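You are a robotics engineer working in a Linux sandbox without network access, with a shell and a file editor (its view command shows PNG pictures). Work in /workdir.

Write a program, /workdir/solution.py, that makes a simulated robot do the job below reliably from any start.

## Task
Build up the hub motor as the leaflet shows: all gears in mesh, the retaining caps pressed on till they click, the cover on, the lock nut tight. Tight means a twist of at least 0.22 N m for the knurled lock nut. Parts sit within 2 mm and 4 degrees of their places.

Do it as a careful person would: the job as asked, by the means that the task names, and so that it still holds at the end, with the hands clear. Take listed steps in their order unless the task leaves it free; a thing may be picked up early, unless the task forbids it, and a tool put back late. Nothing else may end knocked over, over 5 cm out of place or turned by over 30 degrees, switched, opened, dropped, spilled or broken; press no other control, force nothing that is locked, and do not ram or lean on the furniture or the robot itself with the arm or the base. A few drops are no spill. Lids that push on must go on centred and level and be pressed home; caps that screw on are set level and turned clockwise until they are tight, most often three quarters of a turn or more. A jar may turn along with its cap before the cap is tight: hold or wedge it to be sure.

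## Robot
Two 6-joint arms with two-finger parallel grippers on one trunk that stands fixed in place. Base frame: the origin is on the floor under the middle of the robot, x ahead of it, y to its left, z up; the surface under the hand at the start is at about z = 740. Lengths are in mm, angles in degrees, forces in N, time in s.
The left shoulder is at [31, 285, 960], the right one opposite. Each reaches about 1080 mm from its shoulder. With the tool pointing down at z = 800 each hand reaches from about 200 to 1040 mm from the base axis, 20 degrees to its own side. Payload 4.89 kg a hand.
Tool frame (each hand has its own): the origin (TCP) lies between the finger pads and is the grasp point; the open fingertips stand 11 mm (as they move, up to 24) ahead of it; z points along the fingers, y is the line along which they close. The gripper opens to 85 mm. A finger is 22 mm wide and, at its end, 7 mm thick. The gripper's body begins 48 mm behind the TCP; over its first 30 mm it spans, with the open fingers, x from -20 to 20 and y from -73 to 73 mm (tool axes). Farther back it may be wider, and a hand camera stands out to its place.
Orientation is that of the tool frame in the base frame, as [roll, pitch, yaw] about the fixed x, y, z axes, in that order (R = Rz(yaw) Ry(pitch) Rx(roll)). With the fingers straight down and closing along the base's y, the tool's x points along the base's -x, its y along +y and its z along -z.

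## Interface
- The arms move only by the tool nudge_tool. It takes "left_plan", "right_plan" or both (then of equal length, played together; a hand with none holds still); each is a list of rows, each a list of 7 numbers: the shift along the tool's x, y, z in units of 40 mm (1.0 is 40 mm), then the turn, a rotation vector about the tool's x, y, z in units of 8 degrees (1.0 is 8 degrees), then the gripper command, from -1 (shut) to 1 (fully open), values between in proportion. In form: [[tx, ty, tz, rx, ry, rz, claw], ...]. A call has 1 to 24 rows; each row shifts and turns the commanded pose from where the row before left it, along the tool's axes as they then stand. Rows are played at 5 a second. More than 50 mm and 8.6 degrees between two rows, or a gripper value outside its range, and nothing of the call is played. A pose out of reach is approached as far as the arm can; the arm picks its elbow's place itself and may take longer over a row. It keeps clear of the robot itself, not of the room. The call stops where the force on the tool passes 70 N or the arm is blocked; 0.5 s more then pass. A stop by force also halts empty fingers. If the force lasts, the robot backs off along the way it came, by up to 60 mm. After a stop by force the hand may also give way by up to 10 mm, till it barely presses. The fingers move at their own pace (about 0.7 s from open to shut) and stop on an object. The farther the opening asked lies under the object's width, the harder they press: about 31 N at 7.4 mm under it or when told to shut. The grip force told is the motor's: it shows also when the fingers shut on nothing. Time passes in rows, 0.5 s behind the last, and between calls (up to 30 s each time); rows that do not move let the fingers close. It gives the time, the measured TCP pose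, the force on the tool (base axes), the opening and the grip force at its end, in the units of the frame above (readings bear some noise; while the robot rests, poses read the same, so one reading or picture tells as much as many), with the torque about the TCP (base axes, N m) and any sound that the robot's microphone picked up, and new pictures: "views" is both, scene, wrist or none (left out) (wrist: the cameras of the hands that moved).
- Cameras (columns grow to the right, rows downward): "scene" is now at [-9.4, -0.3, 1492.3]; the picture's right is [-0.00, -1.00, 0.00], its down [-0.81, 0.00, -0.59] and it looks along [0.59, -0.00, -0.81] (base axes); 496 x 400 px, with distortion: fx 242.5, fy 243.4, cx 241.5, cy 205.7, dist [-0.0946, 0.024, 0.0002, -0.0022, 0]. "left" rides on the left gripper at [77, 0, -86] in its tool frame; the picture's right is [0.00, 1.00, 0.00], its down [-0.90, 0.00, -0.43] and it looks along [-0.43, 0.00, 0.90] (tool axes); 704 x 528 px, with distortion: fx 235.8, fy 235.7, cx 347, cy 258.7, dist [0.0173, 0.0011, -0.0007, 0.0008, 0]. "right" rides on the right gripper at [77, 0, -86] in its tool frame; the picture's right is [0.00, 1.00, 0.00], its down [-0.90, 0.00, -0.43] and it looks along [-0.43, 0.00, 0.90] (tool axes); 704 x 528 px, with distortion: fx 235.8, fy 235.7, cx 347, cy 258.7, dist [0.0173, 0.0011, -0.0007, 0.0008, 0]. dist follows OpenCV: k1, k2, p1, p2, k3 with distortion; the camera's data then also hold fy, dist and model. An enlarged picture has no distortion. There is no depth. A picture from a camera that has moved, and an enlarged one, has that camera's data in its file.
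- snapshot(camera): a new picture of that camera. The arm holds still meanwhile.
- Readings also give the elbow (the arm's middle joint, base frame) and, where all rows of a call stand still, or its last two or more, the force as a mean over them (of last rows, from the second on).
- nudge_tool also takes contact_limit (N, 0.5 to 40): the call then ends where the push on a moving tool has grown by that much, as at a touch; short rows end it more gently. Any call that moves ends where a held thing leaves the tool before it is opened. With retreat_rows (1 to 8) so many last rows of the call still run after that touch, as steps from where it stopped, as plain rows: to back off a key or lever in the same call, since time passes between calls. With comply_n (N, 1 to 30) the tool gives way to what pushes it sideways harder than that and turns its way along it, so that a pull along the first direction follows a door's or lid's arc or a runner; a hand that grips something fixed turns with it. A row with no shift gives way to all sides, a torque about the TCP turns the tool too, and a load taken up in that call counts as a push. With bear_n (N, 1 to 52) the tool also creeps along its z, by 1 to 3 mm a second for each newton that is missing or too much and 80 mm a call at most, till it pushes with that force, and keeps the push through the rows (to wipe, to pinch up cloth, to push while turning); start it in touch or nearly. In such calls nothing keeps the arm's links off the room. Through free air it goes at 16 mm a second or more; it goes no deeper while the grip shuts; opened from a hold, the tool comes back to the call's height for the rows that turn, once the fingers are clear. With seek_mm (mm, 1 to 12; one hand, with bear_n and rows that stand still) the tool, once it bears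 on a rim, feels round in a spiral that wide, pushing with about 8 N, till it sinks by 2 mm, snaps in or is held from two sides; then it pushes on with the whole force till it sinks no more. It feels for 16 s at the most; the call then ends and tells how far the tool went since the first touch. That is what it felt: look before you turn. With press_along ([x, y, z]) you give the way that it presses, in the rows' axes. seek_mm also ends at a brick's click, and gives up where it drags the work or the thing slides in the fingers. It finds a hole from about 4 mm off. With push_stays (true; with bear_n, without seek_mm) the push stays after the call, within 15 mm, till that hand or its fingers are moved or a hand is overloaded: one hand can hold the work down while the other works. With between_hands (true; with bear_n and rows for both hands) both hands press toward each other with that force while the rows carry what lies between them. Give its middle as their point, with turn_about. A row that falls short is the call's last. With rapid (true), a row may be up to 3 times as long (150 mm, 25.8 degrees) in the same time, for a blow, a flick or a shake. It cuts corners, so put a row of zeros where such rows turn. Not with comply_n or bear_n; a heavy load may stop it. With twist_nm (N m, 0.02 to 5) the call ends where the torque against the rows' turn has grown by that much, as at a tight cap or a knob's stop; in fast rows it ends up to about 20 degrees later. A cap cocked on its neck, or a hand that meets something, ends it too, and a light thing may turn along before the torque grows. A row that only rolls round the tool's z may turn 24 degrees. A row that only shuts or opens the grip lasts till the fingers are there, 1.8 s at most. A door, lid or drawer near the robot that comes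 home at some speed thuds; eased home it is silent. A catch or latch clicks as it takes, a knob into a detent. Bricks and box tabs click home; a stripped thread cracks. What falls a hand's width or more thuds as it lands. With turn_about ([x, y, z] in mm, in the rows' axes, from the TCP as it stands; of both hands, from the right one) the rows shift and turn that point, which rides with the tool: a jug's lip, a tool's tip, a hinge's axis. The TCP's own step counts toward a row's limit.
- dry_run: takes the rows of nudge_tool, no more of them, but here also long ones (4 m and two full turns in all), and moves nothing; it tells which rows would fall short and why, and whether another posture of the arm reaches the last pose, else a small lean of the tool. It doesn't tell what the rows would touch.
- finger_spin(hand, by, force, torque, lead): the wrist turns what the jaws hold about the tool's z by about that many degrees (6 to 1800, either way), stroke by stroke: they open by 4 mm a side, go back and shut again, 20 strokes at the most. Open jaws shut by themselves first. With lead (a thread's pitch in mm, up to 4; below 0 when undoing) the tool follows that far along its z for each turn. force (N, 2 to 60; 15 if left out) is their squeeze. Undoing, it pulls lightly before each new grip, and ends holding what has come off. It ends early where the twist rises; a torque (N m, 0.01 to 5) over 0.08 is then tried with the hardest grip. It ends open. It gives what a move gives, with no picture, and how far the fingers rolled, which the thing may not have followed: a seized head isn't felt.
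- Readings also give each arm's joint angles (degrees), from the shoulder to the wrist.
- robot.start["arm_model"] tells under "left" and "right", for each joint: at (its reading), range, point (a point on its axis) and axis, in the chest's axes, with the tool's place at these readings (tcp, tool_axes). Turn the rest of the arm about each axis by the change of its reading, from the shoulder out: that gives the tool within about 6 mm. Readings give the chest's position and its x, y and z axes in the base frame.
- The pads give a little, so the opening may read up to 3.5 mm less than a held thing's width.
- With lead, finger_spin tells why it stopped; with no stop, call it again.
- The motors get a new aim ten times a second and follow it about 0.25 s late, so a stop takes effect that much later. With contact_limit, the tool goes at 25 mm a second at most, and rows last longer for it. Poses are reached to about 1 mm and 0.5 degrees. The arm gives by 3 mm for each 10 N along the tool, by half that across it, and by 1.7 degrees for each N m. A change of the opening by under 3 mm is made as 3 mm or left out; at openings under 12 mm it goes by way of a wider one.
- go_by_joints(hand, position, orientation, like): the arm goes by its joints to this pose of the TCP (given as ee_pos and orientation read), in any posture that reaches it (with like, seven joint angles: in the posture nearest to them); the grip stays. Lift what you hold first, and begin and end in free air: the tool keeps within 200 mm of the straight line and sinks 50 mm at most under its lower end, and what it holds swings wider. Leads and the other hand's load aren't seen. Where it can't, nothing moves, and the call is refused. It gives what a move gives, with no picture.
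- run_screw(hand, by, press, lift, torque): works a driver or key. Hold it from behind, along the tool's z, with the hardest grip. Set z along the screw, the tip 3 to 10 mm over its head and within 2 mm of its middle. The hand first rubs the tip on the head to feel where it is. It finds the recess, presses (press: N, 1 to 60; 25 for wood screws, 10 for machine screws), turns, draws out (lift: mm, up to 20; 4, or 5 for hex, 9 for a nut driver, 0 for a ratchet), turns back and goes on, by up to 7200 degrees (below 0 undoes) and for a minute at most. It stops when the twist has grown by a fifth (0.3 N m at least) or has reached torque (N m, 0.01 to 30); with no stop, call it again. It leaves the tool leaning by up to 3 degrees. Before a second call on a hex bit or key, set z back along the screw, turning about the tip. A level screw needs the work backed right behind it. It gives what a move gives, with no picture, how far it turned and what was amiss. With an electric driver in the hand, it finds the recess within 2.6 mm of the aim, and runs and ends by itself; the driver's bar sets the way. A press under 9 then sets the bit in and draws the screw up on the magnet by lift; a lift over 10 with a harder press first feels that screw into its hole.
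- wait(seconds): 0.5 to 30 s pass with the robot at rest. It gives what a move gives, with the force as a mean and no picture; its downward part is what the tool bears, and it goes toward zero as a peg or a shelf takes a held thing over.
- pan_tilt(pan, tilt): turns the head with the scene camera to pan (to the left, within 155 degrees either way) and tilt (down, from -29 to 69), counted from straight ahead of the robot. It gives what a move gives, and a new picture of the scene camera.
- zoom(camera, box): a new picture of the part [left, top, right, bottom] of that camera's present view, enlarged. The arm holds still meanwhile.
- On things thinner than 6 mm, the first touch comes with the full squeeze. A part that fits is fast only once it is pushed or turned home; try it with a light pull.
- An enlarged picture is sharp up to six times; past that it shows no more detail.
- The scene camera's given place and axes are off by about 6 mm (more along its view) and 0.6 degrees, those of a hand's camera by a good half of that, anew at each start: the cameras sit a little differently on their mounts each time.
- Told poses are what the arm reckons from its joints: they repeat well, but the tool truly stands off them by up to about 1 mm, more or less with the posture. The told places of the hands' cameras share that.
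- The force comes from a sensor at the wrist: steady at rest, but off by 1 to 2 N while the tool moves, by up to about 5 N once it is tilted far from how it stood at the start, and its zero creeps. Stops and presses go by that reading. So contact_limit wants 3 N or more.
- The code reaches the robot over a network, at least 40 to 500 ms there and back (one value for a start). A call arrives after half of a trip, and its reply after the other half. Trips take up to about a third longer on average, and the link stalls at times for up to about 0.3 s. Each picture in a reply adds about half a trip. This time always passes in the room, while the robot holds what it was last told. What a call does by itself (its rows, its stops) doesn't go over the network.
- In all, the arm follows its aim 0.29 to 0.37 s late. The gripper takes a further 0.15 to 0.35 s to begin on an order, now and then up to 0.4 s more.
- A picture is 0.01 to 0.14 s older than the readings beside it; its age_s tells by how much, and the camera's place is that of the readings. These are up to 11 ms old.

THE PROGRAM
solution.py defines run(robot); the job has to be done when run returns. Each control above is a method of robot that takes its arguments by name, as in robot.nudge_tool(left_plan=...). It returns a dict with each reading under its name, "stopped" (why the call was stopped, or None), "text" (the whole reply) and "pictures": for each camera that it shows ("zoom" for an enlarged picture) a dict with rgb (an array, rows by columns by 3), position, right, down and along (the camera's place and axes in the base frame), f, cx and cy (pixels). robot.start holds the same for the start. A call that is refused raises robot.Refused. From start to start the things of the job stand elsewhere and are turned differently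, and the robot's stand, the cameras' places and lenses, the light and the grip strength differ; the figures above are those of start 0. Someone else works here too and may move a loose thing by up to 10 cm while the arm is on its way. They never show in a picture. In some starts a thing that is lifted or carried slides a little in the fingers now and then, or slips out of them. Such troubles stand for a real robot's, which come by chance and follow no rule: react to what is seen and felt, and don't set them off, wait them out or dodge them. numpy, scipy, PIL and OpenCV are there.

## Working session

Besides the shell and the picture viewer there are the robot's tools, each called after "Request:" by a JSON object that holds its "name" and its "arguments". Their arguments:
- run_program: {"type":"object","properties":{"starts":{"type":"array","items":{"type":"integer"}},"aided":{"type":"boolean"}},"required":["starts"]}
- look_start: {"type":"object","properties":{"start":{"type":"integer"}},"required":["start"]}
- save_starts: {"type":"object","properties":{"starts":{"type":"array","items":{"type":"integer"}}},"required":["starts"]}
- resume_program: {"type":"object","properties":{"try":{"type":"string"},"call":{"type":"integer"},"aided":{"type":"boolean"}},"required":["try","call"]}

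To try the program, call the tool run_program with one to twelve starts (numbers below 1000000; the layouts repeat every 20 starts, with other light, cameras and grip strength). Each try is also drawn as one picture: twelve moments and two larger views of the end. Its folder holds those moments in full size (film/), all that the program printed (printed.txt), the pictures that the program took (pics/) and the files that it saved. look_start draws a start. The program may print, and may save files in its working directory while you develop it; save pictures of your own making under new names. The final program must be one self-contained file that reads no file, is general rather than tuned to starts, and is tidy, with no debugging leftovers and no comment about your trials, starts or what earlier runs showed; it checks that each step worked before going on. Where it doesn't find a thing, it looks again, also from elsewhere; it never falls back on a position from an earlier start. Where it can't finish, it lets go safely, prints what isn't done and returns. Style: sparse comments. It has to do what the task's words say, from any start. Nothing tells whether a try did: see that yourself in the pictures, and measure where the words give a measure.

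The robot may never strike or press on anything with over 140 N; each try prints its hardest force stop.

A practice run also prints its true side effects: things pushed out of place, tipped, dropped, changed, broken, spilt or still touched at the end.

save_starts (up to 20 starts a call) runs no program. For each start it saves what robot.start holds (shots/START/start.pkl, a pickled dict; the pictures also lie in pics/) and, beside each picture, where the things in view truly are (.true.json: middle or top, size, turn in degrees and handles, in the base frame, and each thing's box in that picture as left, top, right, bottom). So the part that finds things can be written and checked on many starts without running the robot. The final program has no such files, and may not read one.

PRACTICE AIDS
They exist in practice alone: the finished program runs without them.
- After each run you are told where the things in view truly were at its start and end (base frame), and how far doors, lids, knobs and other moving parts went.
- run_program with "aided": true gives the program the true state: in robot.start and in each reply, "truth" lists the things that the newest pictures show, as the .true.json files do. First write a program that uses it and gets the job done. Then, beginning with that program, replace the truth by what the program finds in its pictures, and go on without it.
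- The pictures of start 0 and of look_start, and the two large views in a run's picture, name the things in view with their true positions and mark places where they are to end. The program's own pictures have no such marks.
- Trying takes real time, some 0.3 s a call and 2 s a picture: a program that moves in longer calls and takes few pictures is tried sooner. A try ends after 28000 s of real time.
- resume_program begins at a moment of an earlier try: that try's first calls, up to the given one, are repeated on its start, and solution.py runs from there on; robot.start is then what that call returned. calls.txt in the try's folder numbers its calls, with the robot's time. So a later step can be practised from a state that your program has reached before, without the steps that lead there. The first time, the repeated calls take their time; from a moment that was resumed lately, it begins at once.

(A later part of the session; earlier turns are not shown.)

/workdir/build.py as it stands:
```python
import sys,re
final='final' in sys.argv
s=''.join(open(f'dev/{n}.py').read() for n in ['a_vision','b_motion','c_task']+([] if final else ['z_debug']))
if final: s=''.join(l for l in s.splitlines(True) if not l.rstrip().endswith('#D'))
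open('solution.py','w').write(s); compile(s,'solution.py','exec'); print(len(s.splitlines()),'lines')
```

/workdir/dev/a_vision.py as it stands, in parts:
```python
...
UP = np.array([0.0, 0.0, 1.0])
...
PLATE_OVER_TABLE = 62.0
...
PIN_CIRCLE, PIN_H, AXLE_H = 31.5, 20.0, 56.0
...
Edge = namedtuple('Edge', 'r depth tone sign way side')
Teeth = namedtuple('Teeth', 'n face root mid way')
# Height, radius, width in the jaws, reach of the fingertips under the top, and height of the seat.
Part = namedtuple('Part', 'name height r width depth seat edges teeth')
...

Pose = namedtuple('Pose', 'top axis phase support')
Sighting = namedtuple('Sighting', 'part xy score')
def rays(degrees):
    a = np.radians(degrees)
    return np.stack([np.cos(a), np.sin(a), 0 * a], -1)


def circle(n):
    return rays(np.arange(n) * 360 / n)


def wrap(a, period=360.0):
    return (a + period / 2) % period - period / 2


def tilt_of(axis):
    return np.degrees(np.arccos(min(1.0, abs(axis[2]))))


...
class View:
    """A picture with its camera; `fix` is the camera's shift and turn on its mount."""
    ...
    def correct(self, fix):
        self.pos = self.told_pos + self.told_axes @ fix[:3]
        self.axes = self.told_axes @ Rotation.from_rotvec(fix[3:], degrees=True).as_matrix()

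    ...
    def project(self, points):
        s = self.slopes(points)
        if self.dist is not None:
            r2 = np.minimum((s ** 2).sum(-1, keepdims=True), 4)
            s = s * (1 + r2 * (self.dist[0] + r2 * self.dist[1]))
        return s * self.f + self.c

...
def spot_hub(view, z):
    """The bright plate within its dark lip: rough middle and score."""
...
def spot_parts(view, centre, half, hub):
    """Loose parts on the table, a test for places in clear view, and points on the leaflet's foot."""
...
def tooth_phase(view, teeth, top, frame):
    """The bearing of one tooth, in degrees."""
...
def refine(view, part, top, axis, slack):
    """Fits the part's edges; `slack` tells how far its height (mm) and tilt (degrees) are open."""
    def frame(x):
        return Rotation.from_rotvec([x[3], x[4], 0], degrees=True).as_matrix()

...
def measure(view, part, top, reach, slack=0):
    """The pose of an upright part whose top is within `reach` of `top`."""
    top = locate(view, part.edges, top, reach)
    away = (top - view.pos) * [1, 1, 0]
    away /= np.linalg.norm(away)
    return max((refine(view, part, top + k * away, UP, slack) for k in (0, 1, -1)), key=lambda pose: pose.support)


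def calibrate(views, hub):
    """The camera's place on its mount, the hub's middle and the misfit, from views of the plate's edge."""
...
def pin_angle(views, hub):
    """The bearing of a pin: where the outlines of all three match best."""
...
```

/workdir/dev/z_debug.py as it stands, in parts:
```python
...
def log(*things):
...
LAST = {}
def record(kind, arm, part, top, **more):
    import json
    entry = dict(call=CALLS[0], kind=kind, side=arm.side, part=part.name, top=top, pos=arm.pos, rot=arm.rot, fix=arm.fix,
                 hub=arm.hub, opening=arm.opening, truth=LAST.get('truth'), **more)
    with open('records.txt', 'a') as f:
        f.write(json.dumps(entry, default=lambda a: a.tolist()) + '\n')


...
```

```bash
cd /workdir && grep -n -E "left the tool" runs/009_start9/texts.txt | cut -c1-700; cat runs/009_start9/log.txt | grep -E "hold|stop .*left the" | cut -c1-200 | head -80; sed -n '/^#143 /,/^#144 /p' runs/009_start4/texts.txt
```

```text
2329:stopped in row 4 (right hand): the held thing left the tool; the commanded pose is now the measured one
3228:stopped in row 2 (left hand): the held thing left the tool; the commanded pose is now the measured one
5939:stopped in row 2 (left hand): the held thing left the tool; the commanded pose is now the measured one
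7803:stopped in row 1 (right hand): the held thing left the tool; the commanded pose is now the measured one
8138:stopped in row 6 (left hand): the held thing left the tool; the commanded pose is now the measured one
#71 t122 hold ring gear 8.80 d [2.64 -1.22 0.74] axis [0.41 -0.45] sup 0.46 phase -2.62 [0.10 -0.40 0.50]
#74 t126 hold ring gear 8.80 d [2.39 -1.07 1.31] axis [0.44 0.19] sup 0.44 phase -2.69 [0.70 -0.10 -2.10]
#77 t130 hold ring gear 8.80 d [2.57 -0.73 1.14] axis [0.76 1.04] sup 0.47 phase 2.64 [0.50 -0.10 -1.50]
#80 t133 hold ring gear 8.80 d [2.55 -1.45 0.54] axis [0.42 1.48] sup 0.27 phase 2.61 [-0.40 0.10 -0.60]
#100 t162 hold sun gear 29.20 d [-0.10 -0.53 0.27] axis [-0.26 0.56] sup 0.93 phase -0.11 [0.30 -0.10 0.70]
#103 t166 hold sun gear 29.20 d [-0.27 -0.50 0.02] axis [-0.40 0.50] sup 0.91 phase 0.19 [0.50 -0.20 -0.50]
#106 t169 hold sun gear 29.20 d [0.09 -0.57 -0.13] axis [-0.76 0.44] sup 0.95 phase -0.07 [0.10 0.00 -0.20]
#109 t173 hold sun gear 29.20 d [-0.18 -0.46 0.22] axis [-0.60 0.57] sup 0.93 phase -0.08 [0.30 -0.60 -0.20]
#138 t223 hold ball bearing 22.00 d [-2.00 -0.68 2.62] axis [1.52 -0.00] sup 0.95 phase 0 [-0.10 -0.40 0.00]
#141 t227 hold ball bearing 22.00 d [-2.06 -0.46 2.77] axis [1.48 0.13] sup 0.97 phase 0 [0.10 -0.40 -0.10]
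#143 t231 stop right row 4 (right hand): the held thing left the tool; the commanded pose is now the [586.70 43.00 894.30] [0.30 -0.40 -0.10]
#144 t231 hold ball bearing 0.00 d [3.50 6.07 0.29] axis [-2.51 -0.39] sup 0.22 phase 0 [0.30 -0.40 -0.10]
#147 t234 hold ball bearing 0.00 d [10.76 -0.45 -7.25] axis [-1.18 -2.90] sup 0.13 phase 0 [0.20 0.70 0.60]
#174 t278 hold ball bearing 22.00 d [-1.56 -0.62 1.82] axis [1.06 -0.09] sup 0.95 phase 0 [-0.30 0.30 1.10]
#177 t282 hold ball bearing 22.00 d [-1.61 -0.83 4.96] axis [1.02 0.02] sup 0.98 phase 0 [0.50 -0.20 -0.50]
#180 t286 hold ball bearing 22.00 d [-1.94 -0.73 4.83] axis [1.26 0.09] sup 0.96 phase 0 [0.20 -0.20 -0.10]
#183 t290 hold ball bearing 22.00 d [-2.09 -1.11 4.82] axis [0.67 0.06] sup 0.97 phase 0 [-0.40 -0.90 3.00]
#194 t307 stop left row 2 (left hand): the held thing left the tool; the commanded pose is now the  [540.00 78.70 886.30] [0.10 -0.90 -0.70]
#210 t331 hold ball bearing 21.60 d [-1.32 -0.67 2.11] axis [1.33 -0.13] sup 0.98 phase 0 [0.30 0.20 0.50]
#213 t335 hold ball bearing 21.60 d [-1.74 -0.72 2.34] axis [1.28 -0.18] sup 0.98 phase 0 [-0.30 -0.10 -0.30]
#216 t339 hold ball bearing 21.60 d [-0.46 -0.14 2.05] axis [1.22 -0.18] sup 0.94 phase 0 [-0.60 0.00 -0.10]
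#219 t343 hold ball bearing 21.60 d [-0.53 -0.43 2.05] axis [1.21 -0.35] sup 0.97 phase 0 [-0.20 0.00 0.20]
#246 t388 hold planet gear 38.40 d [-0.49 -0.66 0.31] axis [-0.60 -0.31] sup 0.88 phase -0.03 [0.60 -1.30 0.00]
#249 t391 hold planet gear 38.40 d [1.85 -0.21 -0.16] axis [0.01 0.72] sup 0.32 phase 4.24 [-0.70 0.20 -0.40]
#252 t395 hold planet gear 38.40 d [-0.15 -0.81 0.90] axis [-0.35 -0.52] sup 0.93 phase 0.28 [0.20 -0.20 -0.70]
#255 t398 hold planet gear 38.40 d [-0.43 -0.42 0.20] axis [-0.45 -0.68] sup 0.86 phase 0.22 [0.10 -0.50 0.00]
#285 t447 hold planet gear 38.40 d [-0.18 -0.47 0.71] axis [0.15 0.38] sup 0.84 phase -0.04 [-0.20 0.00 0.20]
#288 t451 hold planet gear 38.40 d [-0.14 -0.53 0.73] axis [0.12 0.36] sup 0.92 phase 0.13 [-0.30 -0.60 -0.30]
#291 t456 hold planet gear 38.40 d [-1.01 -0.01 0.14] axis [0.37 0.75] sup 0.91 phase -0.39 [0.00 -0.40 0.00]
#294 t460 hold planet gear 38.40 d [-1.24 -0.03 -0.19] axis [-2.83 1.95] sup 0.90 phase -0.31 [-6.60 -4.10 16.70]
#324 t514 hold planet gear 38.40 d [-0.30 -0.43 0.52] axis [-0.23 0.32] sup 0.92 phase 0.27 [1.30 -0.90 0.30]
#327 t517 hold planet gear 38.40 d [-0.22 -0.29 0.64] axis [0.13 0.31] sup 0.90 phase 0.36 [1.00 -0.30 -0.40]
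#330 t521 hold planet gear 38.40 d [-0.30 0.01 0.44] axis [-0.08 0.35] sup 0.92 phase 0.53 [-0.30 -0.50 -0.40]
#333 t525 hold planet gear 38.40 d [-0.34 0.16 0.71] axis [-0.01 0.28] sup 0.92 phase 0.37 [0.60 0.20 0.10]
#347 t548 stop left row 2 (left hand): the held thing left the tool; the commanded pose is now the  [539.00 21.60 892.30] [0.80 -0.50 -1.10]
#361 t567 hold retaining cap 25.60 d [-0.29 -0.49 0.57] axis [-0.02 -0.03] sup 0.86 phase 0 [0.30 -0.70 0.30]
#364 t570 hold retaining cap 25.60 d [-0.30 -0.55 0.53] axis [0.53 -0.26] sup 1.00 phase 0 [0.40 -0.30 0.40]
#367 t574 hold retaining cap 25.60 d [-0.59 -0.63 0.75] axis [1.27 -0.26] sup 0.92 phase 0 [-0.10 -0.40 -0.10]
#370 t577 hold retaining cap 25.60 d [-0.38 -0.99 0.79] axis [1.76 -0.02] sup 0.80 phase 0 [0.80 -0.50 0.40]
#398 t621 hold retaining cap 25.60 d [-0.84 -0.58 1.29] axis [0.88 0.04] sup 0.87 phase 0 [-0.20 -0.10 0.00]
#401 t625 hold retaining cap 25.60 d [-0.79 -0.33 1.16] axis [0.39 -0.00] sup 1.00 phase 0 [-0.30 -0.10 -0.30]
#404 t629 hold retaining cap 25.60 d [0.77 -0.30 -0.04] axis [5.60 -1.09] sup 0.71 phase 0 [0.30 0.20 0.00]
#407 t633 hold retaining cap 25.60 d [-1.32 -0.15 1.04] axis [0.26 0.69] sup 0.98 phase 0 [-0.20 0.50 -0.20]
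#433 t672 hold retaining cap 25.60 d [-0.83 -0.66 1.38] axis [1.08 0.16] sup 0.86 phase 0 [0.10 0.50 0.60]
#436 t677 hold retaining cap 25.60 d [-0.96 -0.66 1.48] axis [0.23 -0.25] sup 0.98 phase 0 [-0.10 -0.30 0.00]
#439 t681 hold retaining cap 25.60 d [0.07 -0.54 1.16] axis [0.43 -0.47] sup 0.94 phase 0 [-0.20 -0.10 -0.10]
#442 t685 hold retaining cap 25.60 d [0.31 -0.58 0.30] axis [-0.07 -3.07] sup 0.91 phase 0 [-2.80 3.90 14.20]
#454 t703 stop right row 1 (right hand): the held thing left the tool; the commanded pose is now the [538.00 21.30 877.10] [0.00 -0.10 -0.80]
#469 t726 hold side cover 34.80 d [-1.70 -0.54 1.83] axis [0.23 0.45] sup 0.72 phase 0 [0.70 -0.10 0.30]
#472 t730 hold side cover 34.80 d [-1.28 -0.19 2.12] axis [1.58 0.27] sup 0.71 phase 0 [-0.30 -0.20 -3.00]
#474 t734 stop left row 6 (left hand): the held thing left the tool; the commanded pose is now the  [554.80 49.90 918.90] [0.50 0.00 -0.60]
#475 t734 hold side cover 0.00 d [1.89 6.91 -4.80] axis [-5.96 -3.81] sup 0.16 phase 0 [0.50 0.00 -0.60]
#478 t737 hold side cover 0.00 d [6.05 5.52 -1.32] axis [-0.55 0.93] sup 0.19 phase 0 [0.00 0.00 -0.50]
#503 t775 hold lock nut 30.00 d [-0.80 -0.41 0.80] axis [1.63 -0.51] sup 0.72 phase 0 [0.70 -0.30 -0.10]
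#506 t779 hold lock nut 30.00 d [-0.44 -0.71 0.74] axis [0.81 -0.55] sup 0.81 phase 0 [-0.50 -0.30 -0.20]
#509 t783 hold lock nut 30.00 d [-0.75 -0.65 0.83] axis [1.89 0.33] sup 0.73 phase 0 [0.70 0.60 -1.00]
#512 t786 hold lock nut 30.00 d [-0.76 -0.60 0.68] axis [1.98 0.35] sup 0.75 phase 0 [0.40 0.00 -0.40]
#143 nudge_tool time_s: 214.7
left_ee_pos: [451.1, 451.4, 1058.2]
left_orientation: [-179.9, 0.0, -180.0]
left_ft_force: [0.2, -0.2, -0.5]
left_mean force: [0.01, -0.35, -0.6]
left_wrist_torque: [0.01, 0.02, 0.01]
left_opening: 85.3
left_grasp_force: 0.2
left_joint angles: [-24.6, -16.1, 0.0, 116.1, 100.0, 89.9, -24.6]
left_elbow: [-44.0, 365.0, 1368.2]
right_ee_pos: [638.5, -50.4, 839.7]
right_orientation: [-179.9, -0.2, -179.9]
right_ft_force: [0.4, -0.5, -0.5]
right_mean force: [0.39, -0.31, -0.26]
right_wrist_torque: [0.05, 0.09, 0.0]
right_opening: 21.6
right_grasp_force: 20.7
right_joint angles: [21.3, 36.1, 0.0, 88.2, 124.2, 90.0, 21.2]
right_elbow: [290.8, -322.1, 1302.9]
right joints allow a turn about the tool's z of: [150.0, -190.0]
chest position: [-0.0, -0.1, 959.9]
chest axes: [[1.0, 0.0, 0.0], [0.0, 1.0, 0.0], [0.0, 0.0, 1.0]]
head pan, tilt: [-8.7, 54.4]
#144 zoom 4.27 times; it has an f, cx and cy of its own
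```

```bash
cd /workdir && grep -h " ring \[" runs/009_start*/log.txt | awk '{print $7}' | tr '\n' ' '; echo; cat runs/009_start4/pics/$(ls runs/009_start4/pics | grep zoom.json | head -1); echo; cat runs/009_start4/pics/000_left.json; echo; sed -n '/^#507 /,/^#508 /p' runs/009_start4/texts.txt; python3 - <<'E'
import json
l=[json.loads(x) for x in open('runs/009_start9/records.txt')]
print(json.dumps(l[-1]['truth'])[:1500])
E
```

```text
0.07 0.08 -0.01 -0.08 0.06 -0.03 -0.09 0.00 -0.01 -0.06 0.05 0.28 0.33 0.34 0.38 0.38 0.35 0.48 0.36 0.36 0.35 0.32 0.27 0.32 0.02 -0.01 -0.10 0.10 -0.02 -0.06 0.04 0.30 0.25 0.05 0.05 -0.02 0.07 0.03 0.02 0.24 0.29 0.23 0.23 0.27 0.09 0.13 0.12 0.12 0.10 0.11 0.08 0.12 0.16 0.07 0.08 -0.03 0.03 0.02 0.03 -0.01 -0.29 -0.24 -0.82 -0.73 -0.72 -1.06 
{"position": [540.3, -23.9, 1058.6], "right": [0.5137, 0.858, 0.0023], "down": [0.7735, -0.4643, 0.4313], "along": [0.3711, -0.2198, -0.9022], "f": 886.5, "cx": 354.1, "cy": 392.1, "age_s": 0.081}
{"position": [499.0, 271.2, 1208.3], "right": [-0.0003, 1.0, -0.0011], "down": [0.9027, 0.0008, 0.4303], "along": [0.4303, -0.0008, -0.9027], "f": 235.8, "cx": 347.0, "cy": 258.7, "fy": 235.7, "dist": [0.0173, 0.0011, -0.0007, 0.0008, 0], "model": "radial", "age_s": 0.079}
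#507 finger_spin time_s: 889.0
left_ee_pos: [606.1, -50.1, 872.7]
left_orientation: [-179.7, -0.6, 74.1]
left_ft_force: [0.3, -0.5, 0.0]
left_mean force: [0.38, -0.44, -0.15]
left_wrist_torque: [0.08, 0.05, -0.02]
left_opening: 44.7
left_grasp_force: 0.1
left_joint angles: [30.2, 38.0, 0.0, 79.2, 116.8, 90.5, -75.7]
left_elbow: [283.0, 281.9, 1295.0]
right_ee_pos: [448.9, -450.4, 1058.1]
right_orientation: [-179.8, -0.1, -179.7]
right_ft_force: [0.1, -0.3, -0.6]
right_mean force: [0.25, -0.1, -0.59]
right_wrist_torque: [0.03, 0.03, 0.01]
right_opening: 85.3
right_grasp_force: 0.0
right_joint angles: [-24.4, -16.3, 0.0, 116.3, 99.9, 90.2, -24.7]
right_elbow: [-46.1, -363.9, 1368.1]
chest position: [-0.1, 0.0, 960.2]
chest axes: [[1.0, 0.0, 0.0], [0.0, 1.0, 0.0], [0.0, 0.0, 1.0]]
head pan, tilt: [-8.7, 54.4]
fingers rolled: 267.0
strokes: 4
stopped: the twist at the wrist rose to the torque asked for
#508 nudge_tool time_s: 890.6
[{"name": "ring gear", "centre": [556.0, 49.0, 808.0], "size": [112.0, 112.0, 12.0], "yaw": -105.0, "tilt": 0, "foot_top_z": [802.0, 814.0]}, {"name": "sun gear", "centre": [556.0, 50.0, 811.0], "size": [30.0, 29.0, 18.0], "yaw": 67.0, "tilt": 0, "foot_top_z": [802.0, 820.0]}, {"name": "ball bearing", "centre": [540.0, 23.0, 808.0], "size": [22.0, 22.0, 13.0], "yaw": 139.0, "tilt": 0, "foot_top_z": [802.0, 815.0]}, {"name": "planet gear", "centre": [746.0, 87.0, 747.0], "size": [39.0, 39.0, 14.0], "yaw": -130.0, "tilt": 0, "foot_top_z": [740.0, 754.0]}, {"name": "ball bearing", "centre": [512.0, -287.0, 751.0], "size": [22.0, 22.0, 13.0], "yaw": 24.0, "tilt": 90, "foot_top_z": [736.0, 766.0]}, {"name": "planet gear", "centre": [587.0, 55.0, 809.0], "size": [39.0, 39.0, 14.0], "yaw": 137.0, "tilt": 0, "foot_top_z": [802.0, 816.0]}, {"name": "ball bearing",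 "centre": [522.0, 38.0, 808.0], "size": [22.0, 22.0, 13.0], "yaw": 97.0, "tilt": 0, "foot_top_z": [802.0, 815.0]}, {"name": "planet gear", "centre": [546.0, 19.0, 819.0], "size": [39.0, 39.0, 14.0], "yaw": 172.0, "tilt": 24, "foot_top_z": [802.0, 835.0]}, {"name": "side cover", "centre": [554.0, 123.0, 799.0], "size": [126.0, 126.0, 41.0], "yaw": -26.0, "tilt": 47, "foot_top_z": [721.0, 877.0]}, {"name": "retaining cap", "centre": [588.0, 50.0, 821.0], "size": [26.0, 26.0, 9.0], "yaw": -84.0, "tilt": 0, "foot_top_z": [816.0, 825.0]}, {"name": "retaining cap", "centre": [563.0, 9.0, 823.0], "size": [26.0, 26.0, 9.0], "yaw": 1
```

```bash
cd /workdir && cp dev/c_task.py dev/c_task_old.py && cat > dev/b_motion.py <<'E'


class Trouble(Exception):
    """A step that cannot be done."""


class Lost(Exception):
    """The held part has left the fingers."""


def down(yaw):
    """Fingers down; at yaw 0 the camera is on the robot's side."""
    return Rotation.from_euler('z', yaw, degrees=True).as_matrix() @ np.diag([-1.0, 1.0, -1.0])


def tips(opening):
    """How far the fingertips stand ahead of the TCP."""
    return np.interp(opening, [0, 15, 30, 45, 60, 85], [23.8, 24.1, 23.4, 21.5, 18.9, 10.7])


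class Arm:
    def __init__(self, robot, side):
        self.robot, self.side, self.sign = robot, side, 1 if side == 'left' else -1
        self.claw, self.fix, self.hub = 1.0, np.zeros(6), None
        self.holding, self.heard = False, ''
        self.read(robot.start)
        self.camera = View(robot.start['pictures'][side])
        self.first_pos, self.first_rot = self.pos, self.rot

    def set_pose(self, pos, rot):
        self.pos, self.rot = pos, rot
        self.yaw = self.turn_near(np.degrees(np.arctan2(-rot[0, 1], rot[1, 1])), pos)

    def read(self, reply):
        self.set_pose(np.array(reply[self.side + '_ee_pos'], float),
                      Rotation.from_euler('xyz', reply[self.side + '_orientation'], degrees=True).as_matrix())
        self.opening = reply[self.side + '_opening']
        self.force = np.array(reply[self.side + '_ft_force'], float)  #D
        self.heard += str(reply.get('heard') or '')
        self.reply = reply  #D
        if self.holding and self.opening < 3:
            self.holding = False
            raise Lost
        return reply

    def distance(self, point):
        return np.hypot(point[0] - 60, point[1] - 420 * self.sign)

    def neutral(self, point):
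        """The yaw at which the wrist is in the middle of its range over this point."""
        bearing = np.arctan2(point[1] - 420 * self.sign, point[0] - 60)
        return np.degrees(bearing + self.sign * np.arcsin(min(1, 133 / self.distance(point))))

    def turn_near(self, yaw, point, period=360):
        return self.neutral(point) + wrap(yaw - self.neutral(point), period)

    def play(self, rows, **options):
        """True if all rows ran."""
        for i in range(0, len(rows), 24):
            if self.read(self.robot.nudge_tool(**{self.side + '_plan': rows[i:i + 24]}, **options))['stopped']:
                if 'as was asked' not in self.reply['stopped']: log('STOP', self.side, self.reply['stopped'], self.pos, self.force)  #D
                return False
        return True

    def still(self, n):
        return [[0.0] * 6 + [self.claw]] * n

    def move(self, pos, yaw=None, lean=np.eye(3), step=40, settle=0, **options):
        """A straight move; `lean` tilts the tool from upright, and with no yaw it keeps its orientation."""
        shift = np.round(pos - self.pos)
        spin, tilt = 0.0, np.zeros(3)
        if yaw is not None:
            spin = np.round(2 * (yaw - self.yaw)) / 2
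            tilt = Rotation.from_matrix(self.rot.T @ down(self.yaw) @ lean).as_rotvec(degrees=True)
            tilt = tilt * (abs(tilt) > 0.4)
        n = int(max(1, np.ceil(np.linalg.norm(shift) / step), np.ceil((abs(spin) + np.linalg.norm(tilt)) / 8)))
        rows, rot = [], self.rot
        for k in np.arange(1, n + 1) / n:
            after = (Rotation.from_euler('z', k * spin, degrees=True).as_matrix() @ self.rot
                     @ Rotation.from_rotvec(k * tilt, degrees=True).as_matrix())
            turn = Rotation.from_matrix(rot.T @ after).as_rotvec(degrees=True)
            rows.append(np.r_[rot.T @ shift / n / 40, turn / 8, self.claw].tolist())
            rot = after
        return self.play(rows + self.still(settle), **options)

    def rise(self, z, **options):
        return self.pos[2] > z - 1 or self.move(np.r_[self.pos[:2], z], **options)

    def grip(self, opening):
        self.holding = False
        self.claw = float(np.clip(opening / 42.5 - 1, -1, 1))
        self.play(self.still(3))

    def zoom(self, box):
        view = View(self.robot.zoom(camera=self.side, box=[int(v) for v in box])['pictures']['zoom'], self.fix)
        turn = view.told_axes @ self.camera.told_axes.T
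        self.set_pose(view.told_pos + turn @ (self.first_pos - self.camera.told_pos), turn @ self.first_rot)
        return view

    def look(self, point, half):
        """An enlarged view of what lies within `half` of a point."""
        camera = self.camera
        camera.correct(self.fix)
        point = self.first_pos + self.first_rot @ self.rot.T @ (point - self.pos)
        height, width = camera.image.shape[:2]
        size = np.clip(half * camera.f[0] / ((point - camera.pos) @ camera.axes[:, 2]), 44, height / 2)
        size = size * np.r_[width / height, 1]
        middle = np.clip(camera.project(point), size, [width, height] - size)
        return self.zoom(np.r_[middle - size, middle + size])


class Hold:
    """A part in the fingers: its top and axis in the tool's frame, and a tooth's bearing from the hand's yaw."""

    def __init__(self, arm, part, top):
        self.arm, self.part, self.origin = arm, part, (top, arm.yaw)
        view = arm.look(top, part.r + 16)
        record('grasp', arm, part, top)  #D
        pose = measure(view, part, top, 8, part.slack)
        free = refine(view, part, pose.top, UP, 5)
        self.bias, self.support = arm.rot.T @ (free.top - pose.top), pose.support
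        self.note(pose.top, UP, pose.phase)
        log('grasp', part.name, arm.opening, self.offset, 'sup', pose.support, 'bias', self.bias)  #D

    def note(self, top, axis, phase):
        rot = self.arm.rot
        self.offset, self.phase = rot.T @ (top - self.arm.pos), phase - self.arm.yaw
        self.axis = rot.T @ axis if tilt_of(rot.T @ axis) > 3 else -UP

    @property
    def top(self):
        return self.arm.pos + self.arm.rot @ self.offset

    def check(self):
        """Looks whether the part has slid in the fingers; True if it is still held well enough to go on."""
        arm, part = self.arm, self.part
        view = arm.look(self.top, part.r + 16)
        record('hold', arm, part, self.top)  #D
        top, axis = self.top, arm.rot @ self.axis
        pose = refine(view, part, top, axis, part.slack)
        log('hold', part.name, arm.opening, arm.rot.T @ (pose.top - top), 'sup', pose.support / self.support,  #D
            wrap(pose.phase - arm.yaw - self.phase, 360 / part.teeth.n) if part.teeth else '')  #D
        if pose.support > 0.6 * self.support and np.linalg.norm((pose.top - top)[:2]) < 0.5 + part.slack / 4:
            self.phase = pose.phase - arm.yaw
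            return True
        pose = max((measure(view, part, top - k * UP, 10, 5) for k in (0, 3, 6)), key=lambda p: p.support)
        log('SLID', part.name, arm.rot.T @ (pose.top - top) - self.bias, np.degrees(arm.rot.T @ pose.axis)[:2], pose.support / self.support)  #D
        if pose.support < 0.7 * self.support:
            arm.play(arm.still(1))
            return False
        self.note(pose.top - arm.rot @ self.bias, pose.axis, pose.phase)
        return tilt_of(self.axis) < 12 and abs(self.offset[0]) < 8 and self.offset[2] < tips(part.width) - 2.5

    def bring(self, top, yaw, **options):
        """Moves the part's top to this point, with the part upright."""
        lean = Rotation.align_vectors([-UP], [self.axis])[0].as_matrix()
        return self.arm.move(top - down(yaw) @ lean @ self.offset, yaw, lean, **options)

    def lower(self, z):
        """Lowers the part's top to this height or till it touches; returns how much is missing."""
        if self.top[2] > z + 0.5:
            self.arm.move(self.arm.pos + (z - self.top[2]) * UP, step=1.5, settle=2, contact_limit=7)
        return self.top[2] - z
E
python3 - <<'E'
s=open('/workdir/dev/a_vision.py').read()
a=s.index("# Height, radius, width in the jaws"); b=s.index("Pose = namedtuple")
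s=s[:a]+'''# `width` and `depth` tell how the jaws take it, `slack` how open its height and tilt are in a fit, `seat` is
# the height of its place, `entry` how far over that it meets the hub and `release` where it is let go.
Part = namedtuple('Part', 'name height r width depth slack seat entry release edges teeth')
RING = Part('ring gear', 12, 56, 9, 9, 3, 0, 2, 0,
            (Edge(55.9, 0.6, 'pale', -1, 0, 1), Edge(55.55, 0, 'pale', -1, 0, -1)), Teeth(66, 53.3, 51.4, 50.3, -1))
SUN = Part('sun gear', 18, 15, 29.5, 12, 0, 0, 56, 7,
           (Edge(6.96, 0, 'lum', 1, -1, 0),), Teeth(18, 9.5, 11.54, 12.7, 1))
BEARING = Part('ball bearing', 13, 11, 22, 10, 0, 0, 20, 7,
               (Edge(6.03, 0, 'red', 1, 0, 0), Edge(9.07, 0, 'red', -1, 0, 0)), None)
PLANET = Part('planet gear', 14, 19.5, 38.7, 8, 0, 0, 20, 7.5,
              (Edge(12.0, 0, 'lum', 1, -1, 0),), Teeth(24, 14.2, 16.05, 17.1, 1))
CAP = Part('retaining cap', 9, 13, 26, 7, 0, 14.2, 6, 2.2,
           (Edge(12.61, 0.6, 'lum', 1, 0, 1), Edge(12.77, 8.9, 'lum', 1, 0, -1)), None)
COVER = Part('side cover', 41, 63, 35, 13, 0, 2.8, 26, 0,
             (Edge(17.47, 0, 'lum', -1, 0, 0), Edge(62.4, 16.1, 'pale', -1, 0, 0)), None)
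NUT = Part('lock nut', 12, 15, 30, 9, 0, 43.8, 12.5, 7.4,
           (Edge(7.13, 0, 'lum', 1, -1, 0), Edge(13.93, 0, 'pale', -1, 1, 0)), None)

'''+s[b:]
open('/workdir/dev/a_vision.py','w').write(s)
E
cat > dev/c_task.py <<'E'


TRAVEL = 190.0
NUT_PITCH, NUT_TORQUE = 1.25, 0.3


def hand_hull(opening):
    """Points on the hand and on the camera's line of sight, in the tool's frame."""
    half = opening / 2
    corners = [(11, half, 0), (11, half + 7, 0), (0, half + 7, 0), (11, half + 13, 7), (0, half + 13, 7),
               (14, half + 22, 25), (16, half + 31, 45), (20, 0, 70), (20, 40, 70), (20, 73, 70), (55, 25, 105),
               (38, 25, 120)]
    points = [(sx * x, sy * y, h) for x, y, h in corners for sx in (1, -1) for sy in (1, -1)]
    points += [(x, y, 105) for x in (65, 82, 98) for y in (-14, 0, 14)]
    points += [(15 + 62 * k, 0, 10 + 130 * k) for k in (0.2, 0.4, 0.6, 0.8)]
    return np.array(points) * [1, 1, -1] + tips(opening) * UP


def bearing_of(vector):
    return np.degrees(np.arctan2(vector[1], vector[0]))


class Job:
    def __init__(self, robot):
        self.robot = robot
        self.arms = [Arm(robot, 'left'), Arm(robot, 'right')]
        self.hub, self.pins = None, None
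        self.sightings, self.foot, self.misses = [], np.zeros((0, 3)), []
        self.fitted, self.hold = [], None

    def table(self, arm):
        return arm.hub[2] - PLATE_OVER_TABLE

    def nearest_arm(self, xy):
        return min(self.arms, key=lambda a: a.distance(xy))

    def park(self, arm):
        arm.rise(self.hub[2] + 130)
        arm.move(np.array([450, 450 * arm.sign, self.hub[2] + 257]), 0)

    def travel(self, arm, pos, yaw):
        """Takes an empty hand to a pose, over everything on the table and with the other hand away."""
        other = self.arms[arm is self.arms[0]]
        if other.pos[1] * other.sign < 440 or other.pos[2] < self.hub[2] + 250:
            self.park(other)
        safe = self.hub[2] - PLATE_OVER_TABLE + TRAVEL
        arm.rise(safe)
        arm.move(np.r_[pos[:2], max(safe, pos[2])], yaw, settle=3 * int(pos[2] >= safe))
        if pos[2] < safe:
            arm.move(pos, yaw, settle=3)

    def find_hub(self):
        z = 740 + PLATE_OVER_TABLE
        self.hub, score = max((spot_hub(View(p), z) for p in self.robot.start['pictures'].values()), key=lambda s: s[1])
        log('hub', self.hub, score)  #D

    def learn_hub(self, arm):
        """Calibrates the hand's camera on the hub and feels the height of its axle."""
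        hub, views = self.hub, []
        neutral = arm.neutral(hub)
        self.travel(arm, hub + 170 * UP, neutral)
        for turn, shift in ((0, (0, 0, 170)), (0, (50, 0, 130)), (0, (0, 60, 130)), (0, (0, -60, 130)),
                            (90, (0, 0, 95)), (-90, (0, 0, 95)), (0, (0, 0, 95))):
            arm.move(hub + shift, neutral + turn, settle=3)
            views.append(arm.look(hub + 10 * UP, 76))
        _, hub, _ = calibrate(views, hub)
        arm.grip(0)
        arm.move(hub + (AXLE_H + tips(0) + 10) * UP, neutral)
        arm.move(hub + (AXLE_H + tips(0) - 10) * UP, step=1, contact_limit=4)
        hub[2] = arm.pos[2] - tips(0) - AXLE_H
        arm.rise(hub[2] + 130)
        arm.grip(85)
        arm.fix, arm.hub, error = calibrate(views, hub)
        self.hub, self.pins = arm.hub, pin_angle(views, arm.hub) + np.array([0, 120, -120])
        log('cal', arm.side, arm.fix, arm.hub, error, self.pins[0])  #D

    def survey(self, arm, xy, height):
        """Looks down from over this place and brings the list of loose parts up to date."""
        self.travel(arm, np.r_[xy, self.table(arm) + height], 0)
        if arm.claw < 1:
            arm.grip(85)
        view = arm.zoom([160, 30, 544, 318] if height > TRAVEL else [171, 60, 523, 324])
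        record('survey', arm, RING, arm.pos, height=height)  #D
        half = (270, 380) if height > TRAVEL else (180, 220)
        found, in_view, foot = spot_parts(view, arm.pos + [15, 0, 0], half, arm.hub)
        self.foot = np.r_[self.foot, np.reshape(foot, (-1, 3))]
        found = [s for s in found if in_view(s) and s.xy[1] > -600 and self.leaflet_gap(np.r_[s.xy, 0][None]) > 5]
        self.sightings = found + [s for s in self.sightings if not in_view(s)
                                  and all(np.linalg.norm(s.xy - t.xy) > 15 for t in found)]
        log('survey', arm.side, arm.pos, [(s.part.name[:3], s.xy.round().tolist(), round(s.score, 2)) for s in found])  #D
        return found

    def leaflet_gap(self, points):
        """How far points (x, y, height over the table) stay from the leaflet, which leans back."""
        behind = self.foot[abs(self.foot[:, 1] - self.hub[1]) < 150]
        if len(behind) < 5:
            return np.inf
        foot = self.foot[abs(self.foot[:, 0] - np.median(behind[:, 0])) < 18]
        slope, x0 = np.polyfit(foot[:, 1], foot[:, 0], 1)
        x, y, height = points.T
        return np.max([x0 + slope * y + 0.5 * height - x, foot[:, 1].min() - y, y - foot[:, 1].max()], 0).min()

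    def gap(self, points, but):
        """The least room that points (x, y, height over the table) have, leaving out the part at `but`."""
        hub, turn = self.hub[:2], self.pins[0]
        stack = 28 if (COVER, None) in self.fitted else 24
        posts = [(hub, 77, 60), (hub, 64, PLATE_OVER_TABLE + stack), (hub, 18, PLATE_OVER_TABLE + AXLE_H)]
        posts += [(hub + 71 * u[:2], 28, 21) for u in rays(turn + np.array([45, 135, 225, 315]))]
        posts += [(hub + 81 * u[:2], 15, 8) for u in rays(turn + np.array([0, 180]))]
        posts += [(s.xy, s.part.r, s.part.height) for s in self.sightings if np.linalg.norm(s.xy - but) > 12]
        return min(np.maximum(np.linalg.norm(points[:, :2] - xy, axis=1) - r, points[:, 2] - h).min()
                   for xy, r, h in posts)

    def find(self, part, goal):
        """The hand to use and a fresh sighting of such a part, best one near `goal`."""
        def merit(s):
            tries = sum(m.part is part and np.linalg.norm(m.xy - s.xy) < 12 for m in self.misses)
            return min(s.score, 0.7) - 0.12 * tries

        places = [(dx, dy) for dy in (200, -200, 400, -400) for dx in (-130, 120)]
        for _ in range(24):
            known = [s for s in self.sightings if s.part is part and merit(s) > 0.3]
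            if known:
                best = max(known, key=lambda s: merit(s) - np.linalg.norm(s.xy - goal) / 5000)
                arm = self.nearest_arm(best.xy)
                found = self.survey(arm, best.xy, TRAVEL)
                near = [s for s in found if s.part is part and merit(s) > 0.3 and np.linalg.norm(s.xy - best.xy) < 25]
                if near:
                    return arm, near[0]
                self.sightings = [s for s in self.sightings if s is not best]
            elif places:
                xy = self.hub[:2] + places.pop(0)
                self.survey(self.nearest_arm(xy), xy, 320)
        raise Trouble(f'no {part.name} was found')

    def grasp_pose(self, part, top, yaw):
        aside = 52 * rays(yaw + 90) if part is RING else 0
        return top - aside + (tips(part.width) - part.depth) * UP

    def grasp_yaw(self, arm, part, top, liked):
        hull = hand_hull(part.width + 14)

        def merit(yaw):
            points = self.grasp_pose(part, top, yaw) - self.table(arm) * UP + hull @ down(yaw).T
            return min(self.gap(points, top[:2]), self.leaflet_gap(points), 14) - abs(yaw - liked) / 40

        return max(liked + np.arange(-300, 300, 5), key=lambda y: merit(y) - 99 * (abs(y - arm.neutral(top)) > 160))

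    def pick(self, part, goal, liked):
        """Takes such a part from the table."""
        for turn in (0, 0, 50, -50, 100, -100, 0, 50):
            arm, seen = self.find(part, goal)
            top = np.r_[seen.xy, self.table(arm) + part.height]
            yaw = self.grasp_yaw(arm, part, top, liked + turn)
            arm.grip(part.width + 14)
            self.travel(arm, self.grasp_pose(part, top, yaw) + 32 * UP, yaw)
            pose = measure(arm.look(top, part.r + 16), part, top, 8, part.slack)
            record('hover', arm, part, top)  #D
            log('hover', part.name, yaw, pose.top - top, pose.support)  #D
            if pose.support < 0.5:
                self.misses.append(seen)
                continue
            top = np.r_[pose.top[:2], top[2]]
            if part in (SUN, PLANET):
                pitch = 360 / part.teeth.n
                yaw += wrap(pose.phase + pitch / 2 - 90 - yaw, pitch)
            grasp = self.grasp_pose(part, top, yaw)
            arm.move(grasp + 18 * UP, yaw, settle=1)
            if arm.move(grasp, step=3, contact_limit=5):
                arm.grip(0)
                if abs(arm.opening - part.width + 0.5) < 2.5:
                    hold = Hold(arm, part, top)
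                    if hold.support > 0.4 and abs(hold.offset[0]) < 6:
                        self.sightings = [s for s in self.sightings if s is not seen]
                        arm.holding, self.hold = True, hold
                        return hold
                arm.grip(part.width + 14)
            log('MISSED', part.name, arm.opening, arm.pos - grasp)  #D
        raise Trouble(f'the {part.name} could not be picked up')

    def carry(self, hold, seat, pin, yaw):
        """Takes the part low over the table and round the hub, then up and over its place."""
        arm, part = hold.arm, hold.part
        start, away = hold.top, hold.top - arm.hub
        radius, turn = part.r + 112, 0 if pin is None else wrap(pin - bearing_of(away))
        turn = turn - np.clip(turn, -40, 40)
        if not turn:
            radius = min(radius, np.linalg.norm(away[:2]))
        corners = arm.hub + radius * rays(bearing_of(away) + np.linspace(0, turn, 1 + int(np.ceil(abs(turn) / 35))))
        stops = np.r_[[start], corners] * [1, 1, 0]
        way = np.concatenate([np.linspace(a, b, 2 + int(np.linalg.norm(b - a) / 8)) for a, b in zip(stops, stops[1:])])
        body = np.r_[hand_hull(part.width) @ arm.rot.T + arm.pos - start + part.height * UP, part.r * circle(24)]
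        swept = (way[:, None] + body).reshape(-1, 3)
        low = next(h for h in range(27, 140, 3) if self.gap(swept + h * UP, start[:2]) > 7)
        log('carry', low, turn)  #D
        high = arm.hub[2] + (AXLE_H if pin is None else PIN_H) + 8 + part.height
        hold.trail = [(np.r_[p[:2], self.table(arm) + low + part.height], arm.yaw) for p in stops]
        hold.trail.append((np.r_[stops[-1, :2], max(high, hold.trail[0][0][2])], arm.yaw))
        for top, facing in hold.trail:
            hold.bring(top, facing, step=20)
        hold.bring(top, yaw, settle=1)
        if not hold.check():
            return False
        hold.bring(top, yaw)
        hold.bring(np.r_[seat[:2], top[2]], yaw, step=15)
        return True

    def put_back(self, hold):
        """Returns a part along the way it came and lets go of it."""
        arm, (origin, yaw) = hold.arm, hold.origin
        log('PUT BACK')  #D
        hold.bring(np.r_[hold.top[:2], hold.trail[-1][0][2] + 6], arm.yaw, step=5, contact_limit=12)
        for top, facing in hold.trail[::-1]:
            hold.bring(top + 6 * UP, facing, step=20)
        hold.lower(origin[2] - 8)
        arm.grip(hold.part.width + 14)
        self.sightings.append(Sighting(hold.part, origin[:2], 1.0))

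    def mesh_yaw(self, hold, pin, phase, yaw):
        return yaw + wrap(pin + phase - hold.phase - yaw, 15)

    def insert(self, hold, seat, pin, yaw):
        """Lowers the part into its place; True once it is far enough in to be let go."""
        arm, part = hold.arm, hold.part
        over, goal = seat + (part.entry + 5) * UP, seat[2] + part.release
        for _ in range(4):
            hold.bring(over, yaw, step=8, settle=2, contact_limit=10 if part is not RING else 8)
            if not hold.check():
                return False
            if part is PLANET:
                yaw = self.mesh_yaw(hold, pin, -(66 * (pin - self.ring) / 360 + 0.5) * 15, yaw)
                first = all(p is not PLANET for p, _ in self.fitted)
                hold.bring(over, self.mesh_yaw(hold, pin, (18 * (pin - self.sun) / 360 + 0.5) * 15, yaw) if first else yaw, settle=2)
                if self.sink(hold, seat[2] + 14.5):
                    hold.bring(np.r_[seat[:2], hold.top[2]], yaw, settle=2)
            else:
                hold.bring(over + FAULT(part), yaw, settle=2)
            log('over', hold.top - seat, arm.force)  #D
            done = self.sink(hold, goal - 1.5 * (part in (RING, COVER, NUT)))
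            log('down', hold.top - seat, arm.force, done)  #D
            if done or hold.top[2] < goal + 1.8:
                return True
        return False

    def sink(self, hold, z):
        """Lowers a part to this height, feeling for the way in where it catches."""
        arm = hold.arm
        slack = 3.3 if hold.part in (RING, COVER, NUT) else 1.2
        for tool in range(3):
            if hold.lower(z) < slack or 'snap' in arm.heard:
                return True
            log('CAUGHT', hold.part.name, hold.top[2] - z, arm.force)  #D
            if tool == 1 and hold.part is PLANET:
                turns = [0.25] * 3 + [-0.25] * 6 + [0.25] * 3
                arm.play([[0, 0, 0, 0, 0, t, arm.claw] for t in turns], bear_n=4)
            elif tool < 2:
                arm.play(arm.still(5), bear_n=8, seek_mm=4)
                log(arm.reply['text'].splitlines()[-1])  #D
        return False

    def feel(self, arm, top, opening, force, yaw):
        """Presses the fingertips on a point; returns how high over it they end."""
        goal = top + tips(opening) * UP
        arm.grip(opening)
        arm.move(np.r_[goal[:2], arm.pos[2]], yaw)
        if arm.move(goal + 4 * UP, step=2, contact_limit=4) and arm.move(goal - 3 * UP, step=1, contact_limit=4):
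            height = -np.inf
        else:
            arm.play(arm.still(10), bear_n=force)
            height = arm.pos[2] - goal[2]
        log('feel', height, arm.force)  #D
        return height

    def press_home(self, arm, part, seat):
        """Presses a part that was let go into its place; True if it is felt to sit there."""
        yaw = arm.yaw
        clear = arm.pos[2] + part.depth + 6
        if part is not RING:
            arm.rise(clear, step=10)
            opening = {SUN: 15, BEARING: 11, PLANET: 25, CAP: 0, COVER: 17, NUT: 17}[part]
            for force in (35, 45) if part is CAP else (12, 20):
                if abs(self.feel(arm, seat, opening, force, yaw)) < 0.8:
                    return part is not CAP or 'snap' in arm.heard
                arm.rise(clear, step=10)
            return False
        for _ in range(3):
            level = True
            for way in rays(self.pins + 60):
                arm.rise(seat[2] + tips(0) + 16)
                height = self.feel(arm, seat + 53 * way, 0, 10, yaw)
                if abs(height) > 0.7:
                    level = False
                    if height > 0:
                        arm.move(arm.pos - 2 * way, step=0.5, bear_n=10)
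            if level:
                return True
        return False

    def tighten(self, arm, seat):
        for _ in range(6):
            reply = arm.read(self.robot.finger_spin(hand=arm.side, by=1080, lead=NUT_PITCH, torque=NUT_TORQUE, force=20))
            log('spin', arm.pos - seat, reply['stopped'], reply.get('fingers rolled'))  #D
            if 'torque asked' in (reply['stopped'] or ''):
                break
        arm.move(seat + (tips(NUT.width) - NUT.depth) * UP, arm.yaw)  #D
        arm.grip(0)  #D
        for _ in range(4):  #D
            arm.play([[0, 0, 0, 0, 0, 0.125, -1]] * 4 + arm.still(2), twist_nm=0.3)  #D
            log('twist', arm.yaw, arm.reply['stopped'], arm.reply[arm.side + '_wrist_torque'])  #D
            if arm.reply['stopped']: break  #D
        arm.grip(NUT.width + 10)

    def inspect(self, arm, part, seat):
        """Looks at the hub from between two pins; True if the part is seen in its place."""
        arm.rise(arm.hub[2] + 95)
        arm.grip(85)
        arm.move(arm.hub + 95 * UP, arm.turn_near(self.pins[0] + 60, arm.hub, 120), settle=3)
        view = arm.look(arm.hub + 12 * UP, 70)
        record('inspect', arm, part, seat, pins=self.pins)  #D
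        if part is not COVER and part is not NUT:
            ring = measure(view, RING, arm.hub + RING.height * UP, 3)
            self.ring = ring.phase
            self.sun = tooth_phase(view, SUN.teeth, arm.hub + SUN.height * UP, np.eye(3))
        pose = measure(view, part, seat, 3)
        log('inspect', part.name, pose.top - seat, pose.support, 'ring', self.ring, 'sun', self.sun)  #D
        return pose.support > 0.3 and np.linalg.norm(pose.top - seat) < 1.6

    def fit(self, part, pin=None):
        yaw = self.pins[0] + 30 * (part is RING) if pin is None else wrap(pin, 180)
        aside = 0 if pin is None else rays(pin)
        for _ in range(6):
            hold = self.pick(part, (self.hub + 130 * aside)[:2], yaw)
            arm = hold.arm
            arm.heard = ''
            seat = arm.hub + (part.seat + part.height) * UP + PIN_CIRCLE * aside
            try:
                if not (self.carry(hold, seat, pin, yaw) and self.insert(hold, seat, pin, yaw)):
                    self.put_back(hold)
                    continue
            except Lost:
                log('LOST', part.name, hold.top - arm.hub)  #D
                study_drop(self, arm, part, hold.top)  #D
                if self.inspect(arm, part, seat):
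                    log('fell into place')  #D
                else:
                    continue
            arm.holding = False
            if part is NUT:
                self.tighten(arm, seat)
            else:
                arm.grip(part.width + 5)
            felt = self.press_home(arm, part, seat)
            if self.inspect(arm, part, seat) and felt:
                self.fitted.append((part, pin))
                return
            raise Trouble(f'the {part.name} does not sit in its place')
        raise Trouble(f'the {part.name} could not be put in')

    def assemble(self):
        self.find_hub()
        for arm in self.arms:
            self.learn_hub(arm)
            for dx in (-130, 120):
                self.survey(arm, self.hub[:2] + [dx, 200 * arm.sign], 320)
        self.fit(RING)
        self.fit(SUN)
        for part in (BEARING, PLANET, CAP):
            for pin in self.pins:
                self.fit(part, pin)
        self.fit(COVER)
        self.fit(NUT)


def run(robot):
    job = Job(robot)
    try:
        job.assemble()
        print('The hub motor is built up.')
    except Trouble as trouble:
        print(f'Not finished: {trouble}.')
    for arm in job.arms:
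        job.park(arm)
E
cat >> dev/z_debug.py <<'E'


def FAULT(part):
    return 0


def study_drop(job, arm, part, top):
    arm.rise(job.hub[2] + 130)
    arm.grip(85)
    xy = top[:2]
    for yaw in (-70, 0, 70):
        arm.move(np.r_[xy, job.hub[2] + 130], arm.neutral(xy) + yaw, settle=3)
        arm.look(np.r_[xy, job.hub[2] - 30], 150)
        record('drop', arm, part, top)
    near = [t for t in LAST.get('truth') or [] if part.name in t['name']]
    print('LOST', part.name, 'at', (top - job.hub).round(), [((np.array(t['centre']) - job.hub).round().tolist(), t['tilt']) for t in near])
E
python3 build.py
```

```text
929 lines
```

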